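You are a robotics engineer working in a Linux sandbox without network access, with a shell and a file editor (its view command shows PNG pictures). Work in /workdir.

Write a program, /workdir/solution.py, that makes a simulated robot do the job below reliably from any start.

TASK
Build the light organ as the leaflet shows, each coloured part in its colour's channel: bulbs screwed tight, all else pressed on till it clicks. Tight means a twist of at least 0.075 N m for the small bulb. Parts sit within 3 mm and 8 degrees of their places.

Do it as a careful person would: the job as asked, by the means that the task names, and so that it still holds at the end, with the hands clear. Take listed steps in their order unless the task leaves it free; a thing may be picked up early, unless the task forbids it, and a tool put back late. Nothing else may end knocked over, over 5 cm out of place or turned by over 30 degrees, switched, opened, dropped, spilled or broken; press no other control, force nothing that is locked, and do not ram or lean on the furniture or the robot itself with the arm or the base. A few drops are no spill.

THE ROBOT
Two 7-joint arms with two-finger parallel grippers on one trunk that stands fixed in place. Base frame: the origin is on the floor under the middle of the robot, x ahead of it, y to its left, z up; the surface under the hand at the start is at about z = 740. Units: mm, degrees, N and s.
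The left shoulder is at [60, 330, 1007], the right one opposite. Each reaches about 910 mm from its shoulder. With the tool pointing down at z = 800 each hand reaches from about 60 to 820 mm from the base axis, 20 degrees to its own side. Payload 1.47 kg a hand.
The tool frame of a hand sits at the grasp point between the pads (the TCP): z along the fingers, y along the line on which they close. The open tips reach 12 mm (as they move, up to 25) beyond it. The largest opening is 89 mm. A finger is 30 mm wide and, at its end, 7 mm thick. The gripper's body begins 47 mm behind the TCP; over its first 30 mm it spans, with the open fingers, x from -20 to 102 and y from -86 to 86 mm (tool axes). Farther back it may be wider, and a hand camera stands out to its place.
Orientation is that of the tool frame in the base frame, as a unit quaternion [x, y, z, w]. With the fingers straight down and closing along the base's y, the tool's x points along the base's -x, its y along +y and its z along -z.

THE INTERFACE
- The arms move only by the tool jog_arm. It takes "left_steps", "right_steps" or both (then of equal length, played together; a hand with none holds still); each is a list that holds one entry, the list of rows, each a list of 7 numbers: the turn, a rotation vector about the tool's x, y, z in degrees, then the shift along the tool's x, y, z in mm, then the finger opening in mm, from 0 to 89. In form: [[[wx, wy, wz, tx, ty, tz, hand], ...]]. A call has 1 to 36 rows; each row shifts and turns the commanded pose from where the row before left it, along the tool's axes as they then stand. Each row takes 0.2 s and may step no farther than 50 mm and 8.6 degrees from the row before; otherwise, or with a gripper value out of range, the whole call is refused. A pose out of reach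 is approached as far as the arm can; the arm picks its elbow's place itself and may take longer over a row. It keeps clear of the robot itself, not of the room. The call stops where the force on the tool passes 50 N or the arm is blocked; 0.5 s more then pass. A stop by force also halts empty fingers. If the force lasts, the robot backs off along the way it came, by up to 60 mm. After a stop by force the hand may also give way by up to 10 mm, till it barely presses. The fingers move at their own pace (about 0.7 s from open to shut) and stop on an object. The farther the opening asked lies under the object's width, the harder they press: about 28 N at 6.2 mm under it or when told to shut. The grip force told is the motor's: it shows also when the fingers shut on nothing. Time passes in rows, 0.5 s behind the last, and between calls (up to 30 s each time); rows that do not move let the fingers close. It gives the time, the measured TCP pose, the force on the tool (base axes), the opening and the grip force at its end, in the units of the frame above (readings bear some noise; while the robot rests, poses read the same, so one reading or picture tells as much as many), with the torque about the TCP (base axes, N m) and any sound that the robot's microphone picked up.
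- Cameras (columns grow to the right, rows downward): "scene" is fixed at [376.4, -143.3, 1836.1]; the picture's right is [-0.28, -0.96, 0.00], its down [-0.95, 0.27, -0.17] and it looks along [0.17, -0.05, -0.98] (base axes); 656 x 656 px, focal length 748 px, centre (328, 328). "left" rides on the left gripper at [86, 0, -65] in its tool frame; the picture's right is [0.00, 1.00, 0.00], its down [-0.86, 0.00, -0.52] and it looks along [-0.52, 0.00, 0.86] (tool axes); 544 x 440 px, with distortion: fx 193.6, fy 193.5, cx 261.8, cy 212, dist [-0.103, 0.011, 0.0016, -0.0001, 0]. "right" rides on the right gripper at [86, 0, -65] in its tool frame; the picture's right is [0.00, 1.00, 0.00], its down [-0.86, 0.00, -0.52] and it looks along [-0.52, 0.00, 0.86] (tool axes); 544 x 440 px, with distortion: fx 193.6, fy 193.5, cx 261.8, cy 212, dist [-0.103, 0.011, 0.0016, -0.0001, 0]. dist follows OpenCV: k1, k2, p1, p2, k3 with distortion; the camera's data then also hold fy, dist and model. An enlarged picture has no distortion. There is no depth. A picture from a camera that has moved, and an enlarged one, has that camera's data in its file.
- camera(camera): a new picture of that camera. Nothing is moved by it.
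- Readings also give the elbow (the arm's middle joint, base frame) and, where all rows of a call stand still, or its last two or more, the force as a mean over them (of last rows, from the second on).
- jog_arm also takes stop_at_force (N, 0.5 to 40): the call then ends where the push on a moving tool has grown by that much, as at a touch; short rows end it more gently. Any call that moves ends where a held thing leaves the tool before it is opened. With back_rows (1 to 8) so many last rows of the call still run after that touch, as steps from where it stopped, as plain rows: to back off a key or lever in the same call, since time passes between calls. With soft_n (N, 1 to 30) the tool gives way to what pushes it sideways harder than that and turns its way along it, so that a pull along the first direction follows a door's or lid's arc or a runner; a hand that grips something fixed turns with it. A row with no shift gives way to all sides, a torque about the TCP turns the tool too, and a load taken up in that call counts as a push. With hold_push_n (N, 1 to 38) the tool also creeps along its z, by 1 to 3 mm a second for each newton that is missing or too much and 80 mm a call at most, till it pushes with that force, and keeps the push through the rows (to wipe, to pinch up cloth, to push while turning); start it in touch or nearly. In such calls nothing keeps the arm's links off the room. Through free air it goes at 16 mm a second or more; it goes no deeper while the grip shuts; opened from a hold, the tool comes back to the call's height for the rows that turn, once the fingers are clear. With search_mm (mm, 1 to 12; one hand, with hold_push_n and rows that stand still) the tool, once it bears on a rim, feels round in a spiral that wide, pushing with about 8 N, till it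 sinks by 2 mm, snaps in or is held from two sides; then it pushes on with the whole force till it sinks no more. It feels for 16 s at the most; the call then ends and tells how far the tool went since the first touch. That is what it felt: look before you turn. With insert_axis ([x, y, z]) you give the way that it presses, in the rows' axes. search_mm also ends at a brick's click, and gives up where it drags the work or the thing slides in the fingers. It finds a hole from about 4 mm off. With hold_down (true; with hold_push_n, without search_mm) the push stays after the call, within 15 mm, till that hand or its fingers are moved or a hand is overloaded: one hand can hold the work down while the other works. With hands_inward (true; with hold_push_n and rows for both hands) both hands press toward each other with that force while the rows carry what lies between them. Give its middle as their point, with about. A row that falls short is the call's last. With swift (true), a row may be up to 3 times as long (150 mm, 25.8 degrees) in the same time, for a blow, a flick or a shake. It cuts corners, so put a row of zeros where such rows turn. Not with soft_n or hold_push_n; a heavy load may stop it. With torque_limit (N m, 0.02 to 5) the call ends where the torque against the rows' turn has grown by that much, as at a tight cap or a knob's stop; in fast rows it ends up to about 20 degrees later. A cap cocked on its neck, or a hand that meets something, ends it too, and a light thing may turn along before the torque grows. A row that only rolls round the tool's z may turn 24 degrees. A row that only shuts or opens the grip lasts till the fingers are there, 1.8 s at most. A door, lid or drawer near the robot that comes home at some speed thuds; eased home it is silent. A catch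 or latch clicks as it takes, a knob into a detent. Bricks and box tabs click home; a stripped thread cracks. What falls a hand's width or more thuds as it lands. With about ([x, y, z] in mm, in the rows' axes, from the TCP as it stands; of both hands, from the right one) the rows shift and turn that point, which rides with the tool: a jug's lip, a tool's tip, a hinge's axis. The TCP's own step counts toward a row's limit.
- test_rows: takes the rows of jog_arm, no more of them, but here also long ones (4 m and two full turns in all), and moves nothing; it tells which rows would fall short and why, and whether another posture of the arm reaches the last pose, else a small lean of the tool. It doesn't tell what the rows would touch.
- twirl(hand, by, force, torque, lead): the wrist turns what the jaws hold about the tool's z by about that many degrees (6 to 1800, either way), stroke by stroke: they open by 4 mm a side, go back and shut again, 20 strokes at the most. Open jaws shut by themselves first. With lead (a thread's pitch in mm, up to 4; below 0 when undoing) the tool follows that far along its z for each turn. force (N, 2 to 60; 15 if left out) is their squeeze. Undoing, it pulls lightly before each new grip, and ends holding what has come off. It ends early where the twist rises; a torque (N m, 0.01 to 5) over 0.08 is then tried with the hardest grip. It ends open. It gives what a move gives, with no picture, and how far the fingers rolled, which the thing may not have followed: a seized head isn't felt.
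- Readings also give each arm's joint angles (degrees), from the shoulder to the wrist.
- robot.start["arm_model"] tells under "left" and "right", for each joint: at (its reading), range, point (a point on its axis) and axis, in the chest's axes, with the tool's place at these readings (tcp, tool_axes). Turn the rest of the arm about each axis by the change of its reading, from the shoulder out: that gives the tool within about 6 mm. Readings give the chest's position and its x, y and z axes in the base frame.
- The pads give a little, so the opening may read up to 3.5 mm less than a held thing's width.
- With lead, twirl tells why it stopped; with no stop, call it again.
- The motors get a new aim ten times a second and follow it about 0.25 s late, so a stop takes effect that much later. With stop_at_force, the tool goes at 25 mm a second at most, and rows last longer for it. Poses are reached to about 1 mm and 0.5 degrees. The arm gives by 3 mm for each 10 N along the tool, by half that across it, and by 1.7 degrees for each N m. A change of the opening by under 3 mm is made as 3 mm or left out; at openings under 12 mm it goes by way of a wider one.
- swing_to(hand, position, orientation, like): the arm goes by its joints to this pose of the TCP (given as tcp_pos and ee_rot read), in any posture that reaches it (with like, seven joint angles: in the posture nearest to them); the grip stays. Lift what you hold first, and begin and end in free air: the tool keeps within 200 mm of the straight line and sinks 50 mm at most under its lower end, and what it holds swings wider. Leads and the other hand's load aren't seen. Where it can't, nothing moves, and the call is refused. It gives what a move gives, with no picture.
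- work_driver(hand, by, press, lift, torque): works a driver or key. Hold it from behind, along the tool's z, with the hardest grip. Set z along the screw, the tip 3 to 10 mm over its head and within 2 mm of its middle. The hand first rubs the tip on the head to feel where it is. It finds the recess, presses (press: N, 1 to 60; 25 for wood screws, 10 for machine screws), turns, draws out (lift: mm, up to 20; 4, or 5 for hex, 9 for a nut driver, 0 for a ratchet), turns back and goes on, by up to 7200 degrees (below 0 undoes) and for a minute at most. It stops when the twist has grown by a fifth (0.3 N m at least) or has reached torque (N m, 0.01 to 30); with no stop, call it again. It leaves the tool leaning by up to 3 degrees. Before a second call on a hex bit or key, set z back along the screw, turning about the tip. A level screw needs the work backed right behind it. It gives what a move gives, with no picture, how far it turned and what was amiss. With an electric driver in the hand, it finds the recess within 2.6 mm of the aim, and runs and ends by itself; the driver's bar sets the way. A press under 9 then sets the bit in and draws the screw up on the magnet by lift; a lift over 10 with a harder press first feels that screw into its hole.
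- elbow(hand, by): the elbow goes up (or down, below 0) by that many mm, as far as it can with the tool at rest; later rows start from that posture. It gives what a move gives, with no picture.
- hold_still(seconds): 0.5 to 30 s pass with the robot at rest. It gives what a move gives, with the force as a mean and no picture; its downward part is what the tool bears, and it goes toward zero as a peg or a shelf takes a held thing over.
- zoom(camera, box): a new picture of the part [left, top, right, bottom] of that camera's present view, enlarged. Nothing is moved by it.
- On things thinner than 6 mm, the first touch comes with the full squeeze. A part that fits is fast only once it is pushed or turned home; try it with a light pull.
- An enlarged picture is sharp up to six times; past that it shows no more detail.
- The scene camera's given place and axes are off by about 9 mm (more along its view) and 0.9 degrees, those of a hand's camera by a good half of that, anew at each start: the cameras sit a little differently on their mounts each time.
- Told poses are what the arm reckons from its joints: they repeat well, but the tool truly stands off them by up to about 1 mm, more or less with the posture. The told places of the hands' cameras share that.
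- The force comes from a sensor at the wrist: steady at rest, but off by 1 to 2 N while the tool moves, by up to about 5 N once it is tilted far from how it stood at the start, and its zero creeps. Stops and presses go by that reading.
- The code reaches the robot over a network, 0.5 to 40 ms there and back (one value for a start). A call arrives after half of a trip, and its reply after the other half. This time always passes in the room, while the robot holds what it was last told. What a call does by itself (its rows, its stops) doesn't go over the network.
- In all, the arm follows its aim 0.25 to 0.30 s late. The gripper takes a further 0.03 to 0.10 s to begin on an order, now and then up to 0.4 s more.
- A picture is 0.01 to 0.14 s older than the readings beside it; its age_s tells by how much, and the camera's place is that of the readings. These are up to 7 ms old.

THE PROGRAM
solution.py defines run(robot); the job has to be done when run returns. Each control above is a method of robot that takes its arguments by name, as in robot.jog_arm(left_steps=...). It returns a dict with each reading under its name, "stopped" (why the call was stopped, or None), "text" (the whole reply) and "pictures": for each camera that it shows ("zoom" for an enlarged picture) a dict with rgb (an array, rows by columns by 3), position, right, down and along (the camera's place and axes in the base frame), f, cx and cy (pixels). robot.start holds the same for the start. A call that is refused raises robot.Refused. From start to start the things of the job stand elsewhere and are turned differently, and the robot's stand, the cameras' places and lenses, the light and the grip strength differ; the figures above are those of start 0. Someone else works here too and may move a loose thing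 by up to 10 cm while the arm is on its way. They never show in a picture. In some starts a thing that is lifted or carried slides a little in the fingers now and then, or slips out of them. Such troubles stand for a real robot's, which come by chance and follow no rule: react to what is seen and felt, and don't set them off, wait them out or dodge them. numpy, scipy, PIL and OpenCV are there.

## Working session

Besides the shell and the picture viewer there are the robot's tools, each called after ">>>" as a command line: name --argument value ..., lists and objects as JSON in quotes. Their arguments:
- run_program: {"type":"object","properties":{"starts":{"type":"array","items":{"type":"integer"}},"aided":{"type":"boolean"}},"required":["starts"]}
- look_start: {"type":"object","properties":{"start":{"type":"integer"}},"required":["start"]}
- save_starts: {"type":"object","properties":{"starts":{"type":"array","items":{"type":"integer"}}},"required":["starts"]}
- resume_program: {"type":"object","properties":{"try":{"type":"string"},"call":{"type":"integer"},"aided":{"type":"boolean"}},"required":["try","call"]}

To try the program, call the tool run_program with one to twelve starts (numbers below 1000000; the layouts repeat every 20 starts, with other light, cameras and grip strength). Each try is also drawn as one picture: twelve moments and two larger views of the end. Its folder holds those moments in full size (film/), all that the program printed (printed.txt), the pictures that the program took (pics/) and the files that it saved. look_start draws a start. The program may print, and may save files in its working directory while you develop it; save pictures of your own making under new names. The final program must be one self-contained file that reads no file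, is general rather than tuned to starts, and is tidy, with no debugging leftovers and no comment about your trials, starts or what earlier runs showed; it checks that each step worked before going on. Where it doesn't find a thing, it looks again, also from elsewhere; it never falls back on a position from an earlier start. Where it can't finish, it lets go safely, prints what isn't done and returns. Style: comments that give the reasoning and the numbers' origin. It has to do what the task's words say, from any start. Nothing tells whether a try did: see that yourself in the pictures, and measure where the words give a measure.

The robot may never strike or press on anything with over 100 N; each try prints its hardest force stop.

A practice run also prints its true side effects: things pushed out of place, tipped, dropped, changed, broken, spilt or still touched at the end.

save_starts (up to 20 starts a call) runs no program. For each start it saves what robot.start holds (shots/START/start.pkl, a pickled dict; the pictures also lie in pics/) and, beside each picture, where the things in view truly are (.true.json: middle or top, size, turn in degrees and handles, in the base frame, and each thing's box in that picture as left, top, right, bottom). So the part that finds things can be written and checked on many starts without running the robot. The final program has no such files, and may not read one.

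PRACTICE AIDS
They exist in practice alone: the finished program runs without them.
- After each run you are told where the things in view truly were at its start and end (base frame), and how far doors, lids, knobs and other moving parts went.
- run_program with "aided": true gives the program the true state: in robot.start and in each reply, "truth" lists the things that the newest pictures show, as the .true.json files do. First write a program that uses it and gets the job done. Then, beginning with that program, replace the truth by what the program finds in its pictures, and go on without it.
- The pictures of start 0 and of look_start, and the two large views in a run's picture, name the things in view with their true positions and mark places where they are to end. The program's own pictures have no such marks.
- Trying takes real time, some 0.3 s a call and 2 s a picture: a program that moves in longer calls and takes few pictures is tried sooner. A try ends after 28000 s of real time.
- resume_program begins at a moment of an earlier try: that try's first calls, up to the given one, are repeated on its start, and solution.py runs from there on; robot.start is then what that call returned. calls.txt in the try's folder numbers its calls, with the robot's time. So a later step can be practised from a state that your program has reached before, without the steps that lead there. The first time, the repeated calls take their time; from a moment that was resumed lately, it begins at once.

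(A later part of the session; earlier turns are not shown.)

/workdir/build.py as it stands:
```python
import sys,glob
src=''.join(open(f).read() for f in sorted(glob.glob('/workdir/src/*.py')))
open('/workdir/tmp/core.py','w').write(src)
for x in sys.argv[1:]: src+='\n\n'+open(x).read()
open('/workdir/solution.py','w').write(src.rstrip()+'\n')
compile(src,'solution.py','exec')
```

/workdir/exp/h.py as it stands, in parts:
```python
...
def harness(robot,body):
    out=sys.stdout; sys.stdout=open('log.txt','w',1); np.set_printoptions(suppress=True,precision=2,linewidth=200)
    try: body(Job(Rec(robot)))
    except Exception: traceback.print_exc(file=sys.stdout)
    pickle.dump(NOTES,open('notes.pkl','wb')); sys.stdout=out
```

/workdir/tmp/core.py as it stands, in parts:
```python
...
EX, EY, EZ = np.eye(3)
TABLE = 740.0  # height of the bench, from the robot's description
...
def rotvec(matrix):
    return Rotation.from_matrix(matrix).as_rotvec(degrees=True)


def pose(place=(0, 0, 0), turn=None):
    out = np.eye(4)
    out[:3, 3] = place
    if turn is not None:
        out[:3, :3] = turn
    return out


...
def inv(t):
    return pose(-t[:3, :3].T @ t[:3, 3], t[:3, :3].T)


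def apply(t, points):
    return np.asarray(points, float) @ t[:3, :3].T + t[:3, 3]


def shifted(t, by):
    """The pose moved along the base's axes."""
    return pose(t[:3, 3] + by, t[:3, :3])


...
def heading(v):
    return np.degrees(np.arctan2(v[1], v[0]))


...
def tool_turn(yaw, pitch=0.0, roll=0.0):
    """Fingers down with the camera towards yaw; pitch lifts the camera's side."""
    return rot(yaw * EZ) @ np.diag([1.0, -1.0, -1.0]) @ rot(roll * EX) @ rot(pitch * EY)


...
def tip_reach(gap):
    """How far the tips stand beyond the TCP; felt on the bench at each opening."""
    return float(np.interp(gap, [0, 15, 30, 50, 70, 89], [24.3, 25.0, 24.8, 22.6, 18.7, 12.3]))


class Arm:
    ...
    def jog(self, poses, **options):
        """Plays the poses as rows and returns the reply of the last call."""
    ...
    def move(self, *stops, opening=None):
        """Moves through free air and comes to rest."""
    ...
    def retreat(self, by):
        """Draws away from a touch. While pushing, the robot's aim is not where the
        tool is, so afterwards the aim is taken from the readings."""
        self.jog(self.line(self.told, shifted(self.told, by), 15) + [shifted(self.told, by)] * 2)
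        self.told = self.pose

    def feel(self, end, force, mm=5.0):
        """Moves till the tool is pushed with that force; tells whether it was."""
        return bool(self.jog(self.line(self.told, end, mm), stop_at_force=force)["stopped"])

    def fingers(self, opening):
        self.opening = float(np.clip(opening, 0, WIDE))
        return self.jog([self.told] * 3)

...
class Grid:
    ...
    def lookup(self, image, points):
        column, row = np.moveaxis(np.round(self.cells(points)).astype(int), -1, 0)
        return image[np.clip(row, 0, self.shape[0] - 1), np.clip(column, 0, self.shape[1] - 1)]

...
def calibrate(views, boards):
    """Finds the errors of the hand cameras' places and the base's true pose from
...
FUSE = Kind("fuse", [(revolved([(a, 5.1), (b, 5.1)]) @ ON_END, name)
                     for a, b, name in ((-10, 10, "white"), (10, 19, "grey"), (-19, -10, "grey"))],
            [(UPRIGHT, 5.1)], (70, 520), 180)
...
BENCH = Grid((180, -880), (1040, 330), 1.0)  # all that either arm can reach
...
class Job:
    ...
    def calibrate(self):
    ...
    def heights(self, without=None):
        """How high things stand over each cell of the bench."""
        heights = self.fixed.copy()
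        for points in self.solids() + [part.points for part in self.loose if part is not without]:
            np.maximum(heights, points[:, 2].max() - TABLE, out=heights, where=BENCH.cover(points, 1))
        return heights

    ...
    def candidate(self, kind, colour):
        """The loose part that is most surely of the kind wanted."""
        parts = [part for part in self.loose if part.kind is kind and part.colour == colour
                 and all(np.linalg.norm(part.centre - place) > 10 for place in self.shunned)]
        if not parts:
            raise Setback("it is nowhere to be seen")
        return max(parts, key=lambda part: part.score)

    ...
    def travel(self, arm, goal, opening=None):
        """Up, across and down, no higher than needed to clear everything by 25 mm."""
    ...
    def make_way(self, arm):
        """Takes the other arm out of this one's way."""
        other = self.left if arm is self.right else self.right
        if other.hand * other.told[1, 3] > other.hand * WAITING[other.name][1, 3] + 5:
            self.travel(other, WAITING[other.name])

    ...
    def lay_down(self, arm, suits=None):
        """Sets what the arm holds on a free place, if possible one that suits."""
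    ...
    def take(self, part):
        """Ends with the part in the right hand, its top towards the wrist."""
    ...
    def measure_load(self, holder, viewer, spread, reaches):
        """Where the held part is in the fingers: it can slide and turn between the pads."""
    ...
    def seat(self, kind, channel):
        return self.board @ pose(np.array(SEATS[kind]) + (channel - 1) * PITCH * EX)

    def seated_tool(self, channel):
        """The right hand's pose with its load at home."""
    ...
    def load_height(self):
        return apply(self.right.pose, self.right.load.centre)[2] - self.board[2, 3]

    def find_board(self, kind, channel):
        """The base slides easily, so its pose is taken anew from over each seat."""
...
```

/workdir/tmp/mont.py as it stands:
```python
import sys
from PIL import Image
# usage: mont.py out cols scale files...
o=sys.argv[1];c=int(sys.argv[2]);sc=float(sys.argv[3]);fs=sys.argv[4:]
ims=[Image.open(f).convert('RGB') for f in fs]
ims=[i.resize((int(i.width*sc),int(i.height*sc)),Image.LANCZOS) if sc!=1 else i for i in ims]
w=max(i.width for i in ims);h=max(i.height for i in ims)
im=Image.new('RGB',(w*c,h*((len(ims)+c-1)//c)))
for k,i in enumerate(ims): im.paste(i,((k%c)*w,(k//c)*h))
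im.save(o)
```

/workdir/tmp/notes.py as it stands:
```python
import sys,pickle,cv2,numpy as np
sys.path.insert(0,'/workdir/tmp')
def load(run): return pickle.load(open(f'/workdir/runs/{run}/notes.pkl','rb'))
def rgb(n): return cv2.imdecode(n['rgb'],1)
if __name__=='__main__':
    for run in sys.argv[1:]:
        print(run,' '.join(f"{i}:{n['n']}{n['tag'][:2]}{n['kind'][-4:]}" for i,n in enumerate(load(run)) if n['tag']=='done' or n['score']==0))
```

View /workdir/shots/3/pics/000_scene.png

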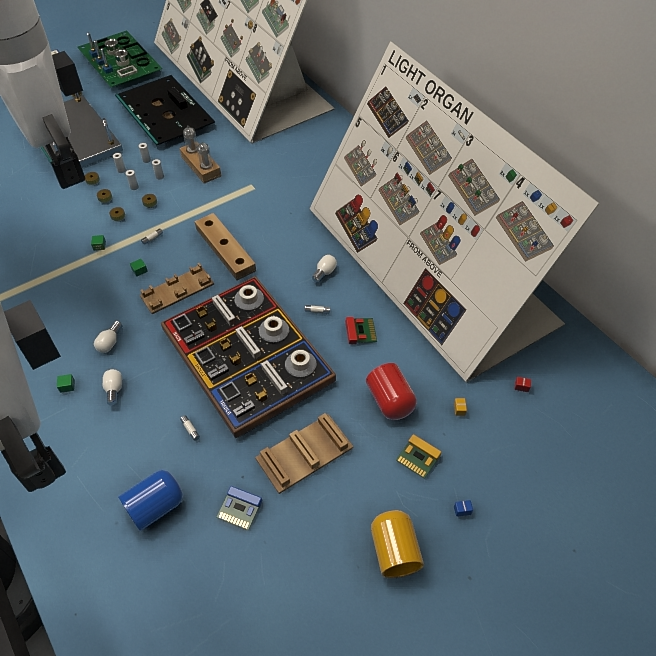

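```bash
cd /workdir; cat > exp/e3.py <<'E'
def body(job):
    R=job.right
    job.calibrate()
    job.take(job.candidate(FUSE,None))
    ch=1; job.make_way(R)
    job.travel(R,shifted(job.seated_tool(ch),24*EZ)); job.find_board(FUSE,ch)
    fit=job.measure_load(R,R,(0.6,0.2,0.6,0.5,1,0.5),(6,3,2,1.5))
    home=job.seated_tool(ch); B=job.board
    print('tool x in board',B[:3,:3].T@home[:3,0])
    def peck(dx,dy):
        t=shifted(home,B[:3,:3]@[dx,dy,12.0]); R.told=R.pose; R.move(t)
        p=(inv(job.seat(FUSE,ch))@R.pose@R.load.pose)[:3,3]
        R.feel(shifted(R.told,-9.5*EZ),2,1.0)
        q=(inv(job.seat(FUSE,ch))@R.pose@R.load.pose)[:3,3]
        print('peck',(dx,dy),p[:2].round(1),q[:2].round(1),round(job.load_height(),1),R.sounds,flush=True)
        R.jog([shifted(R.told,8*EZ)])
    for dx in (-2.4,-1.6,-1.2,-0.8,-0.4,0,0.4,0.8,1.2,1.6,2.4): peck(dx,0)
    for dy in (-6,-4.5,-3,-2,-1,0,1,2,3,4.5,6): peck(0,dy)
    job.find_board(FUSE,ch)
    fit=job.measure_load(R,R,(0.6,0.2,0.6,0.5,1,0.5),(6,3,2,1.5))
    job.travel(R,shifted(home,60*EZ)); job.lay_down(R)
    # compliance on the board's top
    R.fingers(0)
    for yaw in (0,90):
        t=pose(apply(B,[-36,-24+0,tip_reach(0)]),tool_turn(heading(B[:3,1])))
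        t=pose([430,-20,TABLE+tip_reach(0)],tool_turn(yaw)); 
        spots=[np.array([x,y,TABLE]) for x in range(450,650,20) for y in range(-400,0,20)]
        room=cv2.distanceTransform((job.heights()==0).astype(np.uint8),cv2.DIST_L2,3)
        s=max(spots,key=lambda s:BENCH.lookup(room,s)); t=pose(s+tip_reach(0)*EZ,tool_turn(yaw))
        job.travel(R,shifted(t,8*EZ)); R.jog([R.told]*3); F0=R.force; T0=R.torque; print('free',s,R.joints,F0,T0)
        R.feel(shifted(t,-4*EZ),3,2); P0=R.pose; print('touch',R.pose[:3,3]-t[:3,3],R.force-F0)
        aim=R.told
        for d in ((0,0,-2),(0,0,-4),(0,0,-6),(1,0,-6),(-1,0,-6),(-2,0,-6),(0,0,-6),(0,1,-6),(0,-1,-6),(0,0,-6),(0,0,-9),(-2,0,-9),(-3,0,-9),(0,0,-3)):
            R.jog([shifted(aim,np.array(d,float))]*3); print(d,(R.pose[:3,3]-P0[:3,3]).round(1),(R.force-F0).round(1),(R.torque-T0).round(2),rotvec(R.pose[:3,:3]@P0[:3,:3].T).round(2))
        R.retreat(30*EZ)
def run(robot): harness(robot,body)
E
python3 build.py exp/h.py exp/e3.py
```

```text
(no output)
```

>>> run_program --starts '[0,3]'

```text
start 0: the program ran to its end; ended at 219 s after 153 calls; force stops 0; side effects: none; picture: runs/013_start0/film.png
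truly, at the start (base frame, mm): light organ base middle [400.0, -249.0, 761.0], turned -162.0 degrees; red filter card middle [398.0, -439.0, 745.0], turned -60.0 degrees; cartridge fuse middle [765.0, -236.0, 745.0], turned 71.0 degrees; lamp relay middle [461.0, -52.0, 748.0], turned 87.0 degrees; red fader cap middle [791.0, -313.0, 747.0], turned -89.0 degrees; small bulb middle [690.0, -128.0, 753.0], turned -99.0 degrees; red lamp dome middle [617.0, -291.0, 765.0], turned -44.0 degrees; yellow filter card middle [704.0, -197.0, 745.0], turned 173.0 degrees; cartridge fuse middle [533.0, 45.0, 745.0], turned -134.0 degrees; lamp relay middle [768.0, 53.0, 748.0], turned 80.0 degrees; yellow fader cap middle [476.0, -493.0, 747.0], turned 161.0 degrees; small bulb middle [741.0, -34.0, 753.0], turned -108.0 degrees; yellow lamp dome middle [761.0, -404.0, 765.0], turned -56.0 degrees; blue filter card middle [704.0, -272.0, 745.0], turned 36.0 degrees; cartridge fuse middle [595.0, 6.0, 745.0], turned -84.0 degrees; lamp relay middle [385.0, 81.0, 748.0], turned -157.0 degrees
truly, at the end (base frame, mm): light organ base middle [399.0, -249.0, 761.0], turned -162.0 degrees; red filter card middle [398.0, -439.0, 745.0], turned -60.0 degrees; cartridge fuse middle [765.0, -236.0, 745.0], turned 71.0 degrees; lamp relay middle [461.0, -52.0, 748.0], turned 87.0 degrees; red fader cap middle [791.0, -313.0, 747.0], turned -89.0 degrees; small bulb middle [690.0, -128.0, 753.0], turned -99.0 degrees; red lamp dome middle [617.0, -291.0, 765.0], turned -44.0 degrees; yellow filter card middle [704.0, -197.0, 745.0], turned 173.0 degrees; cartridge fuse middle [380.0, -21.0, 745.0], turned -133.0 degrees; lamp relay middle [768.0, 53.0, 748.0], turned 80.0 degrees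; yellow fader cap middle [476.0, -493.0, 747.0], turned 161.0 degrees; small bulb middle [741.0, -34.0, 753.0], turned -108.0 degrees; yellow lamp dome middle [761.0, -404.0, 765.0], turned -56.0 degrees; blue filter card middle [704.0, -272.0, 745.0], turned 36.0 degrees; cartridge fuse middle [595.0, 6.0, 745.0], turned -84.0 degrees; lamp relay middle [385.0, 81.0, 748.0], turned -157.0 degrees

start 3: the program ran to its end; ended at 211 s after 153 calls; force stops 0; side effects: none; picture: runs/013_start3/film.png
truly, at the start (base frame, mm): light organ base middle [578.0, -240.0, 761.0], turned -90.0 degrees; red filter card middle [740.0, -299.0, 745.0], turned -118.0 degrees; cartridge fuse middle [709.0, -229.0, 745.0], turned 139.0 degrees; lamp relay middle [487.0, 91.0, 748.0], turned -28.0 degrees; red fader cap middle [870.0, -506.0, 747.0], turned 43.0 degrees; small bulb middle [392.0, -190.0, 753.0], turned -114.0 degrees; red lamp dome middle [703.0, -423.0, 765.0], turned -101.0 degrees; yellow filter card middle [682.0, -510.0, 745.0], turned 109.0 degrees; cartridge fuse middle [567.0, 57.0, 745.0], turned 10.0 degrees; lamp relay middle [341.0, -143.0, 748.0], turned 67.0 degrees; yellow fader cap middle [774.0, -484.0, 747.0], turned -34.0 degrees; small bulb middle [424.0, -104.0, 753.0], turned 33.0 degrees; yellow lamp dome middle [582.0, -588.0, 765.0], turned 67.0 degrees; blue filter card middle [453.0, -440.0, 745.0], turned 124.0 degrees; cartridge fuse middle [453.0, -303.0, 745.0], turned -89.0 degrees; lamp relay middle [519.0, 2.0, 748.0], turned 90.0 degrees
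truly, at the end (base frame, mm): light organ base middle [577.0, -240.0, 761.0], turned -90.0 degrees; red filter card middle [740.0, -299.0, 745.0], turned -118.0 degrees; cartridge fuse middle [709.0, -229.0, 745.0], turned 139.0 degrees; lamp relay middle [487.0, 91.0, 748.0], turned -28.0 degrees; red fader cap middle [870.0, -506.0, 747.0], turned 43.0 degrees; small bulb middle [392.0, -190.0, 753.0], turned -114.0 degrees; red lamp dome middle [703.0, -423.0, 765.0], turned -101.0 degrees; yellow filter card middle [682.0, -510.0, 745.0], turned 109.0 degrees; cartridge fuse middle [421.0, 1.0, 745.0], turned 10.0 degrees; lamp relay middle [341.0, -143.0, 748.0], turned 67.0 degrees; yellow fader cap middle [774.0, -484.0, 747.0], turned -34.0 degrees; small bulb middle [424.0, -104.0, 753.0], turned 33.0 degrees; yellow lamp dome middle [582.0, -588.0, 765.0], turned 67.0 degrees; blue filter card middle [453.0, -440.0, 745.0], turned 124.0 degrees; cartridge fuse middle [453.0, -303.0, 745.0], turned -89.0 degrees; lamp relay middle [519.0, 2.0, 748.0], turned 90.0 degrees
```

```bash
cd /workdir; cat runs/013_start0/log.txt; grep -E "peck|board|load" runs/013_start3/log.txt
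```

```text
  board 0.47 [-0.5 -0.2  0.2] -0.03
  load right by right 0.78 [ 1.1 -0.2  1.1] [-0.3  0.   0.2]
tool x in board [-0. -1. -0.]
peck (-2.4, 0) [-2.6  0.3] [-3.3  0.2] 18.0 
peck (-1.6, 0) [-1.6  0.5] [-1.6  1.3] 16.2 
peck (-1.2, 0) [-1.8 -0.6] [-1.4  0.9] 16.4 
peck (-0.8, 0) [-0.2 -0. ] [-0.9  0.4] 16.3 
peck (-0.4, 0) [-0.1  0.7] [-0.6  0.7] 16.0 
peck (0, 0) [ 0.3 -0.3] [-0.4  0.2] 16.1 
peck (0.4, 0) [-0.1  0.4] [0.1 0.6] 17.5 
peck (0.8, 0) [ 1.  -0.2] [0.7 0. ] 17.5 
peck (1.2, 0) [ 1.3 -0.8] [ 1.4 -0.8] 17.7 
peck (1.6, 0) [1.2 1.1] [0.8 1.1] 17.4 
peck (2.4, 0) [ 2.4 -0.7] [ 1.9 -1. ] 17.4 
peck (0, -6) [-0.8 -6.1] [-0.3 -5.9] 18.7 
peck (0, -4.5) [ 1.2 -3.9] [ 0.  -4.6] 18.2 
peck (0, -3) [ 0.1 -2.2] [-0.5 -0.8] 15.6 
peck (0, -2) [ 0.2 -2.5] [-0.2 -1.3] 15.1 
peck (0, -1) [-1.2 -1. ] [-0.7 -0.9] 15.7 
peck (0, 0) [0.2 0. ] [-0.2  0.2] 16.3 
peck (0, 1) [-0.1  1.8] [-0.1  1.6] 16.0 
peck (0, 2) [-0.1  1.6] [-0.1  0.3] 14.9 
peck (0, 3) [0.6 2.9] [-0.   1.6] 15.2 
peck (0, 4.5) [-0.9  4.2] [-0.7  4.8] 16.7 
peck (0, 6) [0.3 6. ] [0.2 5.4] 17.2 
  board 0.47 [-0.7 -0.  -0.1] 0.08
  load right by right 0.67 [ 0.2 -0.2  0.3] [-0.1  0.   0. ]
free [ 450. -380.  740.] [-71.2  18.5  60.3 143.3 -31.2  31.4  15.2] [-0.1  0.1  0.5] [-0.01 -0.01  0.  ]
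touch [ 0.4 -0.2  0. ] [0.1 0.  0. ]
(0, 0, -2) [ 0.   0.1 -0.1] [-2.6 -0.1  6.1] [-0.01  0.03 -0.01] [ 0.   -0.    0.11]
(0, 0, -4) [ 0.   0.1 -0.1] [-5.1  0.  12.8] [-0.04  0.11 -0.05] [-0.23 -0.    0.11]
(0, 0, -6) [ 0.   0.2 -0.1] [-7.8 -0.2 19.2] [-0.01  0.13 -0.06] [-0.23 -0.    0.11]
(1, 0, -6) [ 0.1  0.2 -0.1] [-10.1   0.2  20.4] [-0.02  0.09 -0.06] [-0.23 -0.    0.11]
(-1, 0, -6) [ 0.   0.2 -0.1] [-5.7 -0.5 18. ] [-0.04  0.16 -0.04] [-0.23 -0.    0.11]
(-2, 0, -6) [ 0.   0.1 -0.1] [-3.   0.6 16.5] [ 0.01  0.17 -0.06] [-0.11 -0.11  0.11]
(0, 0, -6) [ 0.1  0.2 -0.1] [-7.8 -0.1 19.3] [-0.03  0.14 -0.05] [-0.23 -0.    0.11]
(0, 1, -6) [ 0.1  0.2 -0.1] [-8.7 -2.  19.4] [-0.01  0.1  -0.02] [-0.34  0.    0.11]
(0, -1, -6) [ 0.1  0.1 -0.1] [-7.3  1.3 18.8] [ 0.01  0.12 -0.07] [-0.11 -0.    0.11]
(0, 0, -6) [ 0.1  0.1 -0.1] [-8.  -0.3 19.3] [-0.01  0.11 -0.04] [-0.23 -0.    0.11]
(0, 0, -9) [ 0.1  0.2 -0.1] [-12.    0.   28.8] [-0.03  0.12 -0.05] [-0.34  0.    0.11]
(-2, 0, -9) [ 0.   0.2 -0.1] [-6.9  0.5 26.2] [ 0.01  0.22 -0.06] [-0.23 -0.11  0.11]
(-3, 0, -9) [ 0.   0.2 -0.1] [-4.7  0.3 24.9] [-0.01  0.25 -0.06] [-0.23 -0.11  0.11]
(0, 0, -3) [ 0.1  0.1 -0.1] [-4.1 -0.4  9.5] [-0.03  0.04  0.  ] [-0.11 -0.    0.11]
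free [ 450. -380.  740.] [-82.5  29.1  71.2 141.8 -48.1  38.4 -62.8] [-0.2  0.2  0.5] [-0.02 -0.04  0.  ]
touch [-0.1 -0.3  0. ] [0.3 0.1 0.3]
(0, 0, -2) [0. 0. 0.] [-2.  -0.1  6.1] [0.03 0.11 0.01] [ 0.08 -0.08  0.08]
(0, 0, -4) [ 0.   0.  -0.1] [-4.5 -0.3 12.4] [0.04 0.15 0.  ] [0.08 0.08 0.08]
(0, 0, -6) [ 0.   0.  -0.1] [-6.8 -0.8 18.4] [0.09 0.21 0.01] [-0.08  0.08  0.08]
(1, 0, -6) [ 0.1  0.  -0.1] [-8.7 -0.4 19.4] [0.07 0.24 0.  ] [0.08 0.24 0.08]
(-1, 0, -6) [ 0.   0.  -0.1] [-4.9 -1.1 17.5] [0.07 0.2  0.03] [-0.    0.    0.08]
(-2, 0, -6) [-0.1  0.  -0.1] [-3.  -1.3 16.3] [0.07 0.14 0.03] [-0.   -0.16  0.08]
(0, 0, -6) [ 0.   0.  -0.1] [-6.8 -0.7 18.5] [0.06 0.19 0.02] [-0.    0.    0.08]
(0, 1, -6) [ 0.1  0.  -0.1] [-7.6 -2.5 18.8] [0.1  0.22 0.06] [-0.    0.16  0.08]
(0, -1, -6) [ 0.   0.  -0.1] [-6.2  0.9 18. ] [ 0.05  0.2  -0.01] [0.08 0.08 0.08]
(0, 0, -6) [ 0.1  0.  -0.1] [-6.9 -0.6 18.4] [0.06 0.2  0.02] [-0.08  0.08  0.08]
(0, 0, -9) [ 0.1  0.  -0.1] [-10.4  -1.4  27.5] [0.12 0.27 0.03] [0.08 0.24 0.08]
(-2, 0, -9) [ 0.   0.  -0.1] [-6.7 -2.  25.4] [0.14 0.21 0.04] [-0.   -0.16  0.08]
(-3, 0, -9) [-0.1  0.  -0.1] [-3.8 -0.5 24. ] [0.11 0.17 0.  ] [ 0.08 -0.24  0.08]
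(0, 0, -3) [0. 0. 0.] [-3.2 -0.2  9.1] [0.03 0.12 0.04] [0.08 0.08 0.08]
  board 0.71 [-3.7 -0.6  0. ] 0.05
  load right by right 0.54 [ 0.6 -0.   0.7] [-0.1 -0.   0.1]
tool x in board [-0.  1. -0.]
peck (-2.4, 0) [-2.   0.4] [-2.6  0.8] 18.2 
peck (-1.6, 0) [-1.7  0.2] [-1.8  0.5] 17.8 
peck (-1.2, 0) [-1.5 -0.1] [-1.8  0. ] 18.0 
peck (-0.8, 0) [-0.9 -0.3] [-1.1  0.4] 17.7 
peck (-0.4, 0) [-0.5  0.1] [-0.2  2. ] 16.5 
peck (0, 0) [0.4 0.8] [0.4 1.6] 16.2 
peck (0.4, 0) [1.  0.5] [0.3 0.3] 17.1 
peck (0.8, 0) [ 0.9 -0.4] [0.3 1.3] 16.4 
peck (1.2, 0) [1.1 0.3] [1.3 0.5] 17.6 
peck (1.6, 0) [1.4 0.3] [0.9 0. ] 17.6 
peck (2.4, 0) [2.9 0. ] [3. 0.] 17.4 
peck (0, -6) [-0.  -6.6] [-0.1 -6.2] 18.6 
peck (0, -4.5) [ 0.3 -3.8] [ 0.4 -3.7] 18.2 
peck (0, -3) [-0.2 -2.7] [-0.4 -2.4] 17.8 
peck (0, -2) [-0.8 -1.2] [-0.4 -1.7] 16.6 
peck (0, -1) [-0.2 -1.4] [-0.3 -0.3] 15.7 
peck (0, 0) [0.1 0.2] [-0.1 -0.2] 15.8 
peck (0, 1) [-0.2  0.7] [-0.3  0.2] 15.3 
peck (0, 2) [-0.6  1.8] [-0.4  0.7] 15.4 
peck (0, 3) [-0.6  3. ] [-0.5  2.3] 15.7 
peck (0, 4.5) [0.1 5. ] [0.1 5.2] 17.0 
peck (0, 6) [0.4 6.3] [0.5 6.3] 17.5 
  board 0.65 [-1.  -0.  -0.1] 0.06
  load right by right 0.56 [ 0.4 -0.   0.5] [-0.1 -0.   0.1]
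```

```bash
cd /workdir; python3 - <<'E'
import sys,json,glob; sys.path.insert(0,'tmp')
from notes import *
from core import *
np.set_printoptions(suppress=True,precision=2,linewidth=200)
for run,S in (('011_start0',0),('011_start2',2),('011_start3',3),('013_start3',3)):
    N=load(run)
    t=[t for t in json.load(open(f'shots/{S}/pics/000_scene.true.json'))['things'] if 'base' in t['name']][0]
    print(run,t['centre'],t.get('yaw'),t.get('size'))
    for n in N[:6]: print('  ',n['tag'],n['board'][:3,3],round(heading(n['board'][:3,0]),2),n['pose'][:3,3])
for S in (0,1,2,3,4,5,6,7,9,12,13,18):
    pics,b,el,er=pickle.load(open(f'runs/007_start{S}/pics.pkl','rb'))
    t=[t for t in json.load(open(f'shots/{S}/pics/000_scene.true.json'))['things'] if 'base' in t['name']][0]
    print(S,(b[:3,3]-t['centre']),apply(inv(b),t['centre']),round(heading(b[:3,0])),'er',er[:3,3],rotvec(er[:3,:3]))
E
```

```text
011_start0 [400.0, -249.0, 761.0] -162.0 [224.0, 164.0, 42.0]
   look [ 399.15 -249.37  761.82] -162.52 [531.    45.06 745.1 ]
   load [ 398.09 -249.23  761.82] -162.48 [ 458.38 -206.09  793.08]
   done [ 398.09 -249.23  761.82] -162.48 [ 459.52 -204.66  770.82]
   look [ 398.09 -249.23  761.82] -162.48 [592.83   5.33 745.1 ]
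   load [ 397.72 -247.07  761.82] -162.62 [ 389.16 -226.83  792.78]
   done [ 397.72 -247.07  761.82] -162.62 [ 390.55 -224.17  770.82]
011_start2 [578.0, -240.0, 761.0] -90.0 [224.0, 164.0, 42.0]
   look [ 576.74 -240.53  761.55] -90.38 [ 601.73 -107.73  745.1 ]
   look [ 576.74 -240.53  761.55] -90.38 [419.66 -19.96 745.4 ]
   load [ 573.24 -241.4   761.55] -90.32 [ 550.04 -169.19  794.69]
   done [ 573.24 -241.4   761.55] -90.32 [ 549.64 -169.26  770.55]
   look [ 573.24 -241.4   761.55] -90.32 [ 722.54 -323.59  745.1 ]
   load [ 570.76 -242.06  761.55] -88.93 [ 547.28 -242.31  793.89]
011_start3 [578.0, -240.0, 761.0] -90.0 [224.0, 164.0, 42.0]
   look [ 577.42 -239.88  762.1 ] -90.17 [565.81  56.53 745.1 ]
   load [ 574.06 -240.46  762.1 ] -90.12 [ 552.63 -167.99  793.31]
   done [ 574.06 -240.46  762.1 ] -90.12 [ 550.21 -168.41  771.1 ]
   look [ 574.06 -240.46  762.1 ] -90.12 [ 707.4  -229.76  745.1 ]
   load [ 571.29 -242.04  762.1 ] -89.17 [ 549.48 -241.01  793.14]
   done [ 571.29 -242.04  762.1 ] -89.17 [ 547.29 -242.39  771.1 ]
013_start3 [578.0, -240.0, 761.0] -90.0 [224.0, 164.0, 42.0]
   look [ 577.44 -239.86  761.92] -90.12 [566.02  56.56 745.1 ]
   load [ 573.77 -240.5   761.92] -90.08 [ 551.26 -239.88  794.77]
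   load [ 572.79 -240.54  761.92] -90.02 [ 554.18 -241.03  787.38]
0 [-1.   -0.38  1.21] [-1.07 -0.06 -1.21] -163 er [ 0.99  1.25 11.39] [-0.35  0.11  0.88]
1 [-0.32 -0.89 -0.17] [-0.9   0.29  0.17] -92 er [ 1.25  1.45 -6.77] [ 0.24 -0.13  0.53]
2 [-1.2  -0.27  0.92] [-0.28  1.2  -0.92] -90 er [-1.22 -0.45 -1.21] [-0.18  0.06 -0.04]
3 [-0.62  0.21  1.1 ] [ 0.21  0.62 -1.1 ] -90 er [ 2.28  3.31 -3.2 ] [-0.43 -0.11  0.52]
4 [-1.18  0.02  0.63] [-1.18 -0.01 -0.63] 179 er [ 4.09  3.3  -2.29] [0.39 0.05 0.62]
5 [0.26 1.12 2.05] [ 1.12 -0.27 -2.05] -90 er [-4.84 -1.35 -3.06] [-0.04  0.46 -0.25]
6 [0.8  0.21 1.43] [-0.79 -0.21 -1.43] 0 er [ 1.03 -2.78 -9.3 ] [-0.14  0.18  0.39]
7 [-1.76 -0.14  1.7 ] [-1.76  0.04 -1.7 ] -174 er [ 0.47 -3.72 -3.58] [ 0.26 -0.01  0.41]
9 [0.19 1.07 1.8 ] [ 0.42  1.   -1.8 ] -167 er [ 0.42 -2.73 -4.11] [ 0.26 -0.3   0.18]
12 [-0.34 -0.73 -0.78] [-0.3  -0.75  0.78] 177 er [4.1  0.38 9.81] [0.23 0.14 0.17]
13 [-0.51 -0.49 -0.58] [-0.5   0.5   0.58] -91 er [-2.04  3.3  -8.21] [0.15 0.31 0.14]
18 [0.32 0.79 3.13] [-0.82  0.21 -3.13] 82 er [ 1.1   3.44 -0.77] [ 0.44 -0.38 -0.48]
```

```bash
cd /workdir; python3 - <<'E'
import sys,json; sys.path.insert(0,'tmp')
from notes import *
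N=load('011_start2')
idx=[i for i,n in enumerate(N) if 304<n['n']<335 or 503<n['n']<535 or 630<n['n']<700]
print([(i,N[i]['n'],N[i]['tag'],N[i]['pose'][:3,3].round().tolist()) for i in idx])
import os
os.system('python3 tmp/mont.py tmp/a.png 6 0.8 '+' '.join(f'runs/011_start2/n{i:03d}.jpg' for i in idx))
for S in range(20):
    T=json.load(open(f'shots/{S}/pics/000_scene.true.json'))['things']
    print(S,[(t['name'].split()[-1],t.get('tilt'),t['centre'][2]) for t in T if 'base' not in t['name'] and (t['name'].split()[-1],t['centre'][2]) not in (('card',745),('fuse',745),('relay',748),('bulb',753),('dome',765)) and not (t.get('tilt',0)<3 and 'cap' in t['name'])])
E
```

```text
[(42, 306, 'look', [767.0, -324.0, 747.0]), (43, 326, 'look', [768.0, -324.0, 747.0]), (44, 328, 'look', [768.0, -324.0, 747.0]), (45, 330, 'look', [768.0, -324.0, 747.0]), (46, 333, 'look', [768.0, -324.0, 747.0]), (75, 505, 'look', [757.0, -413.0, 745.0]), (76, 528, 'look', [733.0, -345.0, 745.0]), (92, 637, 'load', [398.0, 21.0, 849.0]), (93, 644, 'load', [400.0, 17.0, 854.0]), (94, 645, 'load', [396.0, 16.0, 854.0]), (95, 649, 'load', [567.0, -323.0, 811.0]), (96, 679, 'look', [421.0, 57.0, 745.0]), (97, 686, 'load', [400.0, 21.0, 850.0]), (98, 693, 'load', [399.0, 21.0, 850.0]), (99, 694, 'load', [398.0, 21.0, 850.0]), (100, 698, 'load', [563.0, -326.0, 810.0])]
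0 []
1 []
2 []
3 []
4 [('card', 93, 748.0)]
5 []
6 []
7 [('dome', 0, 773.0)]
8 []
9 []
10 []
11 []
12 [('fuse', 24, 751.0)]
13 []
14 []
15 []
16 []
17 []
18 []
19 []
```

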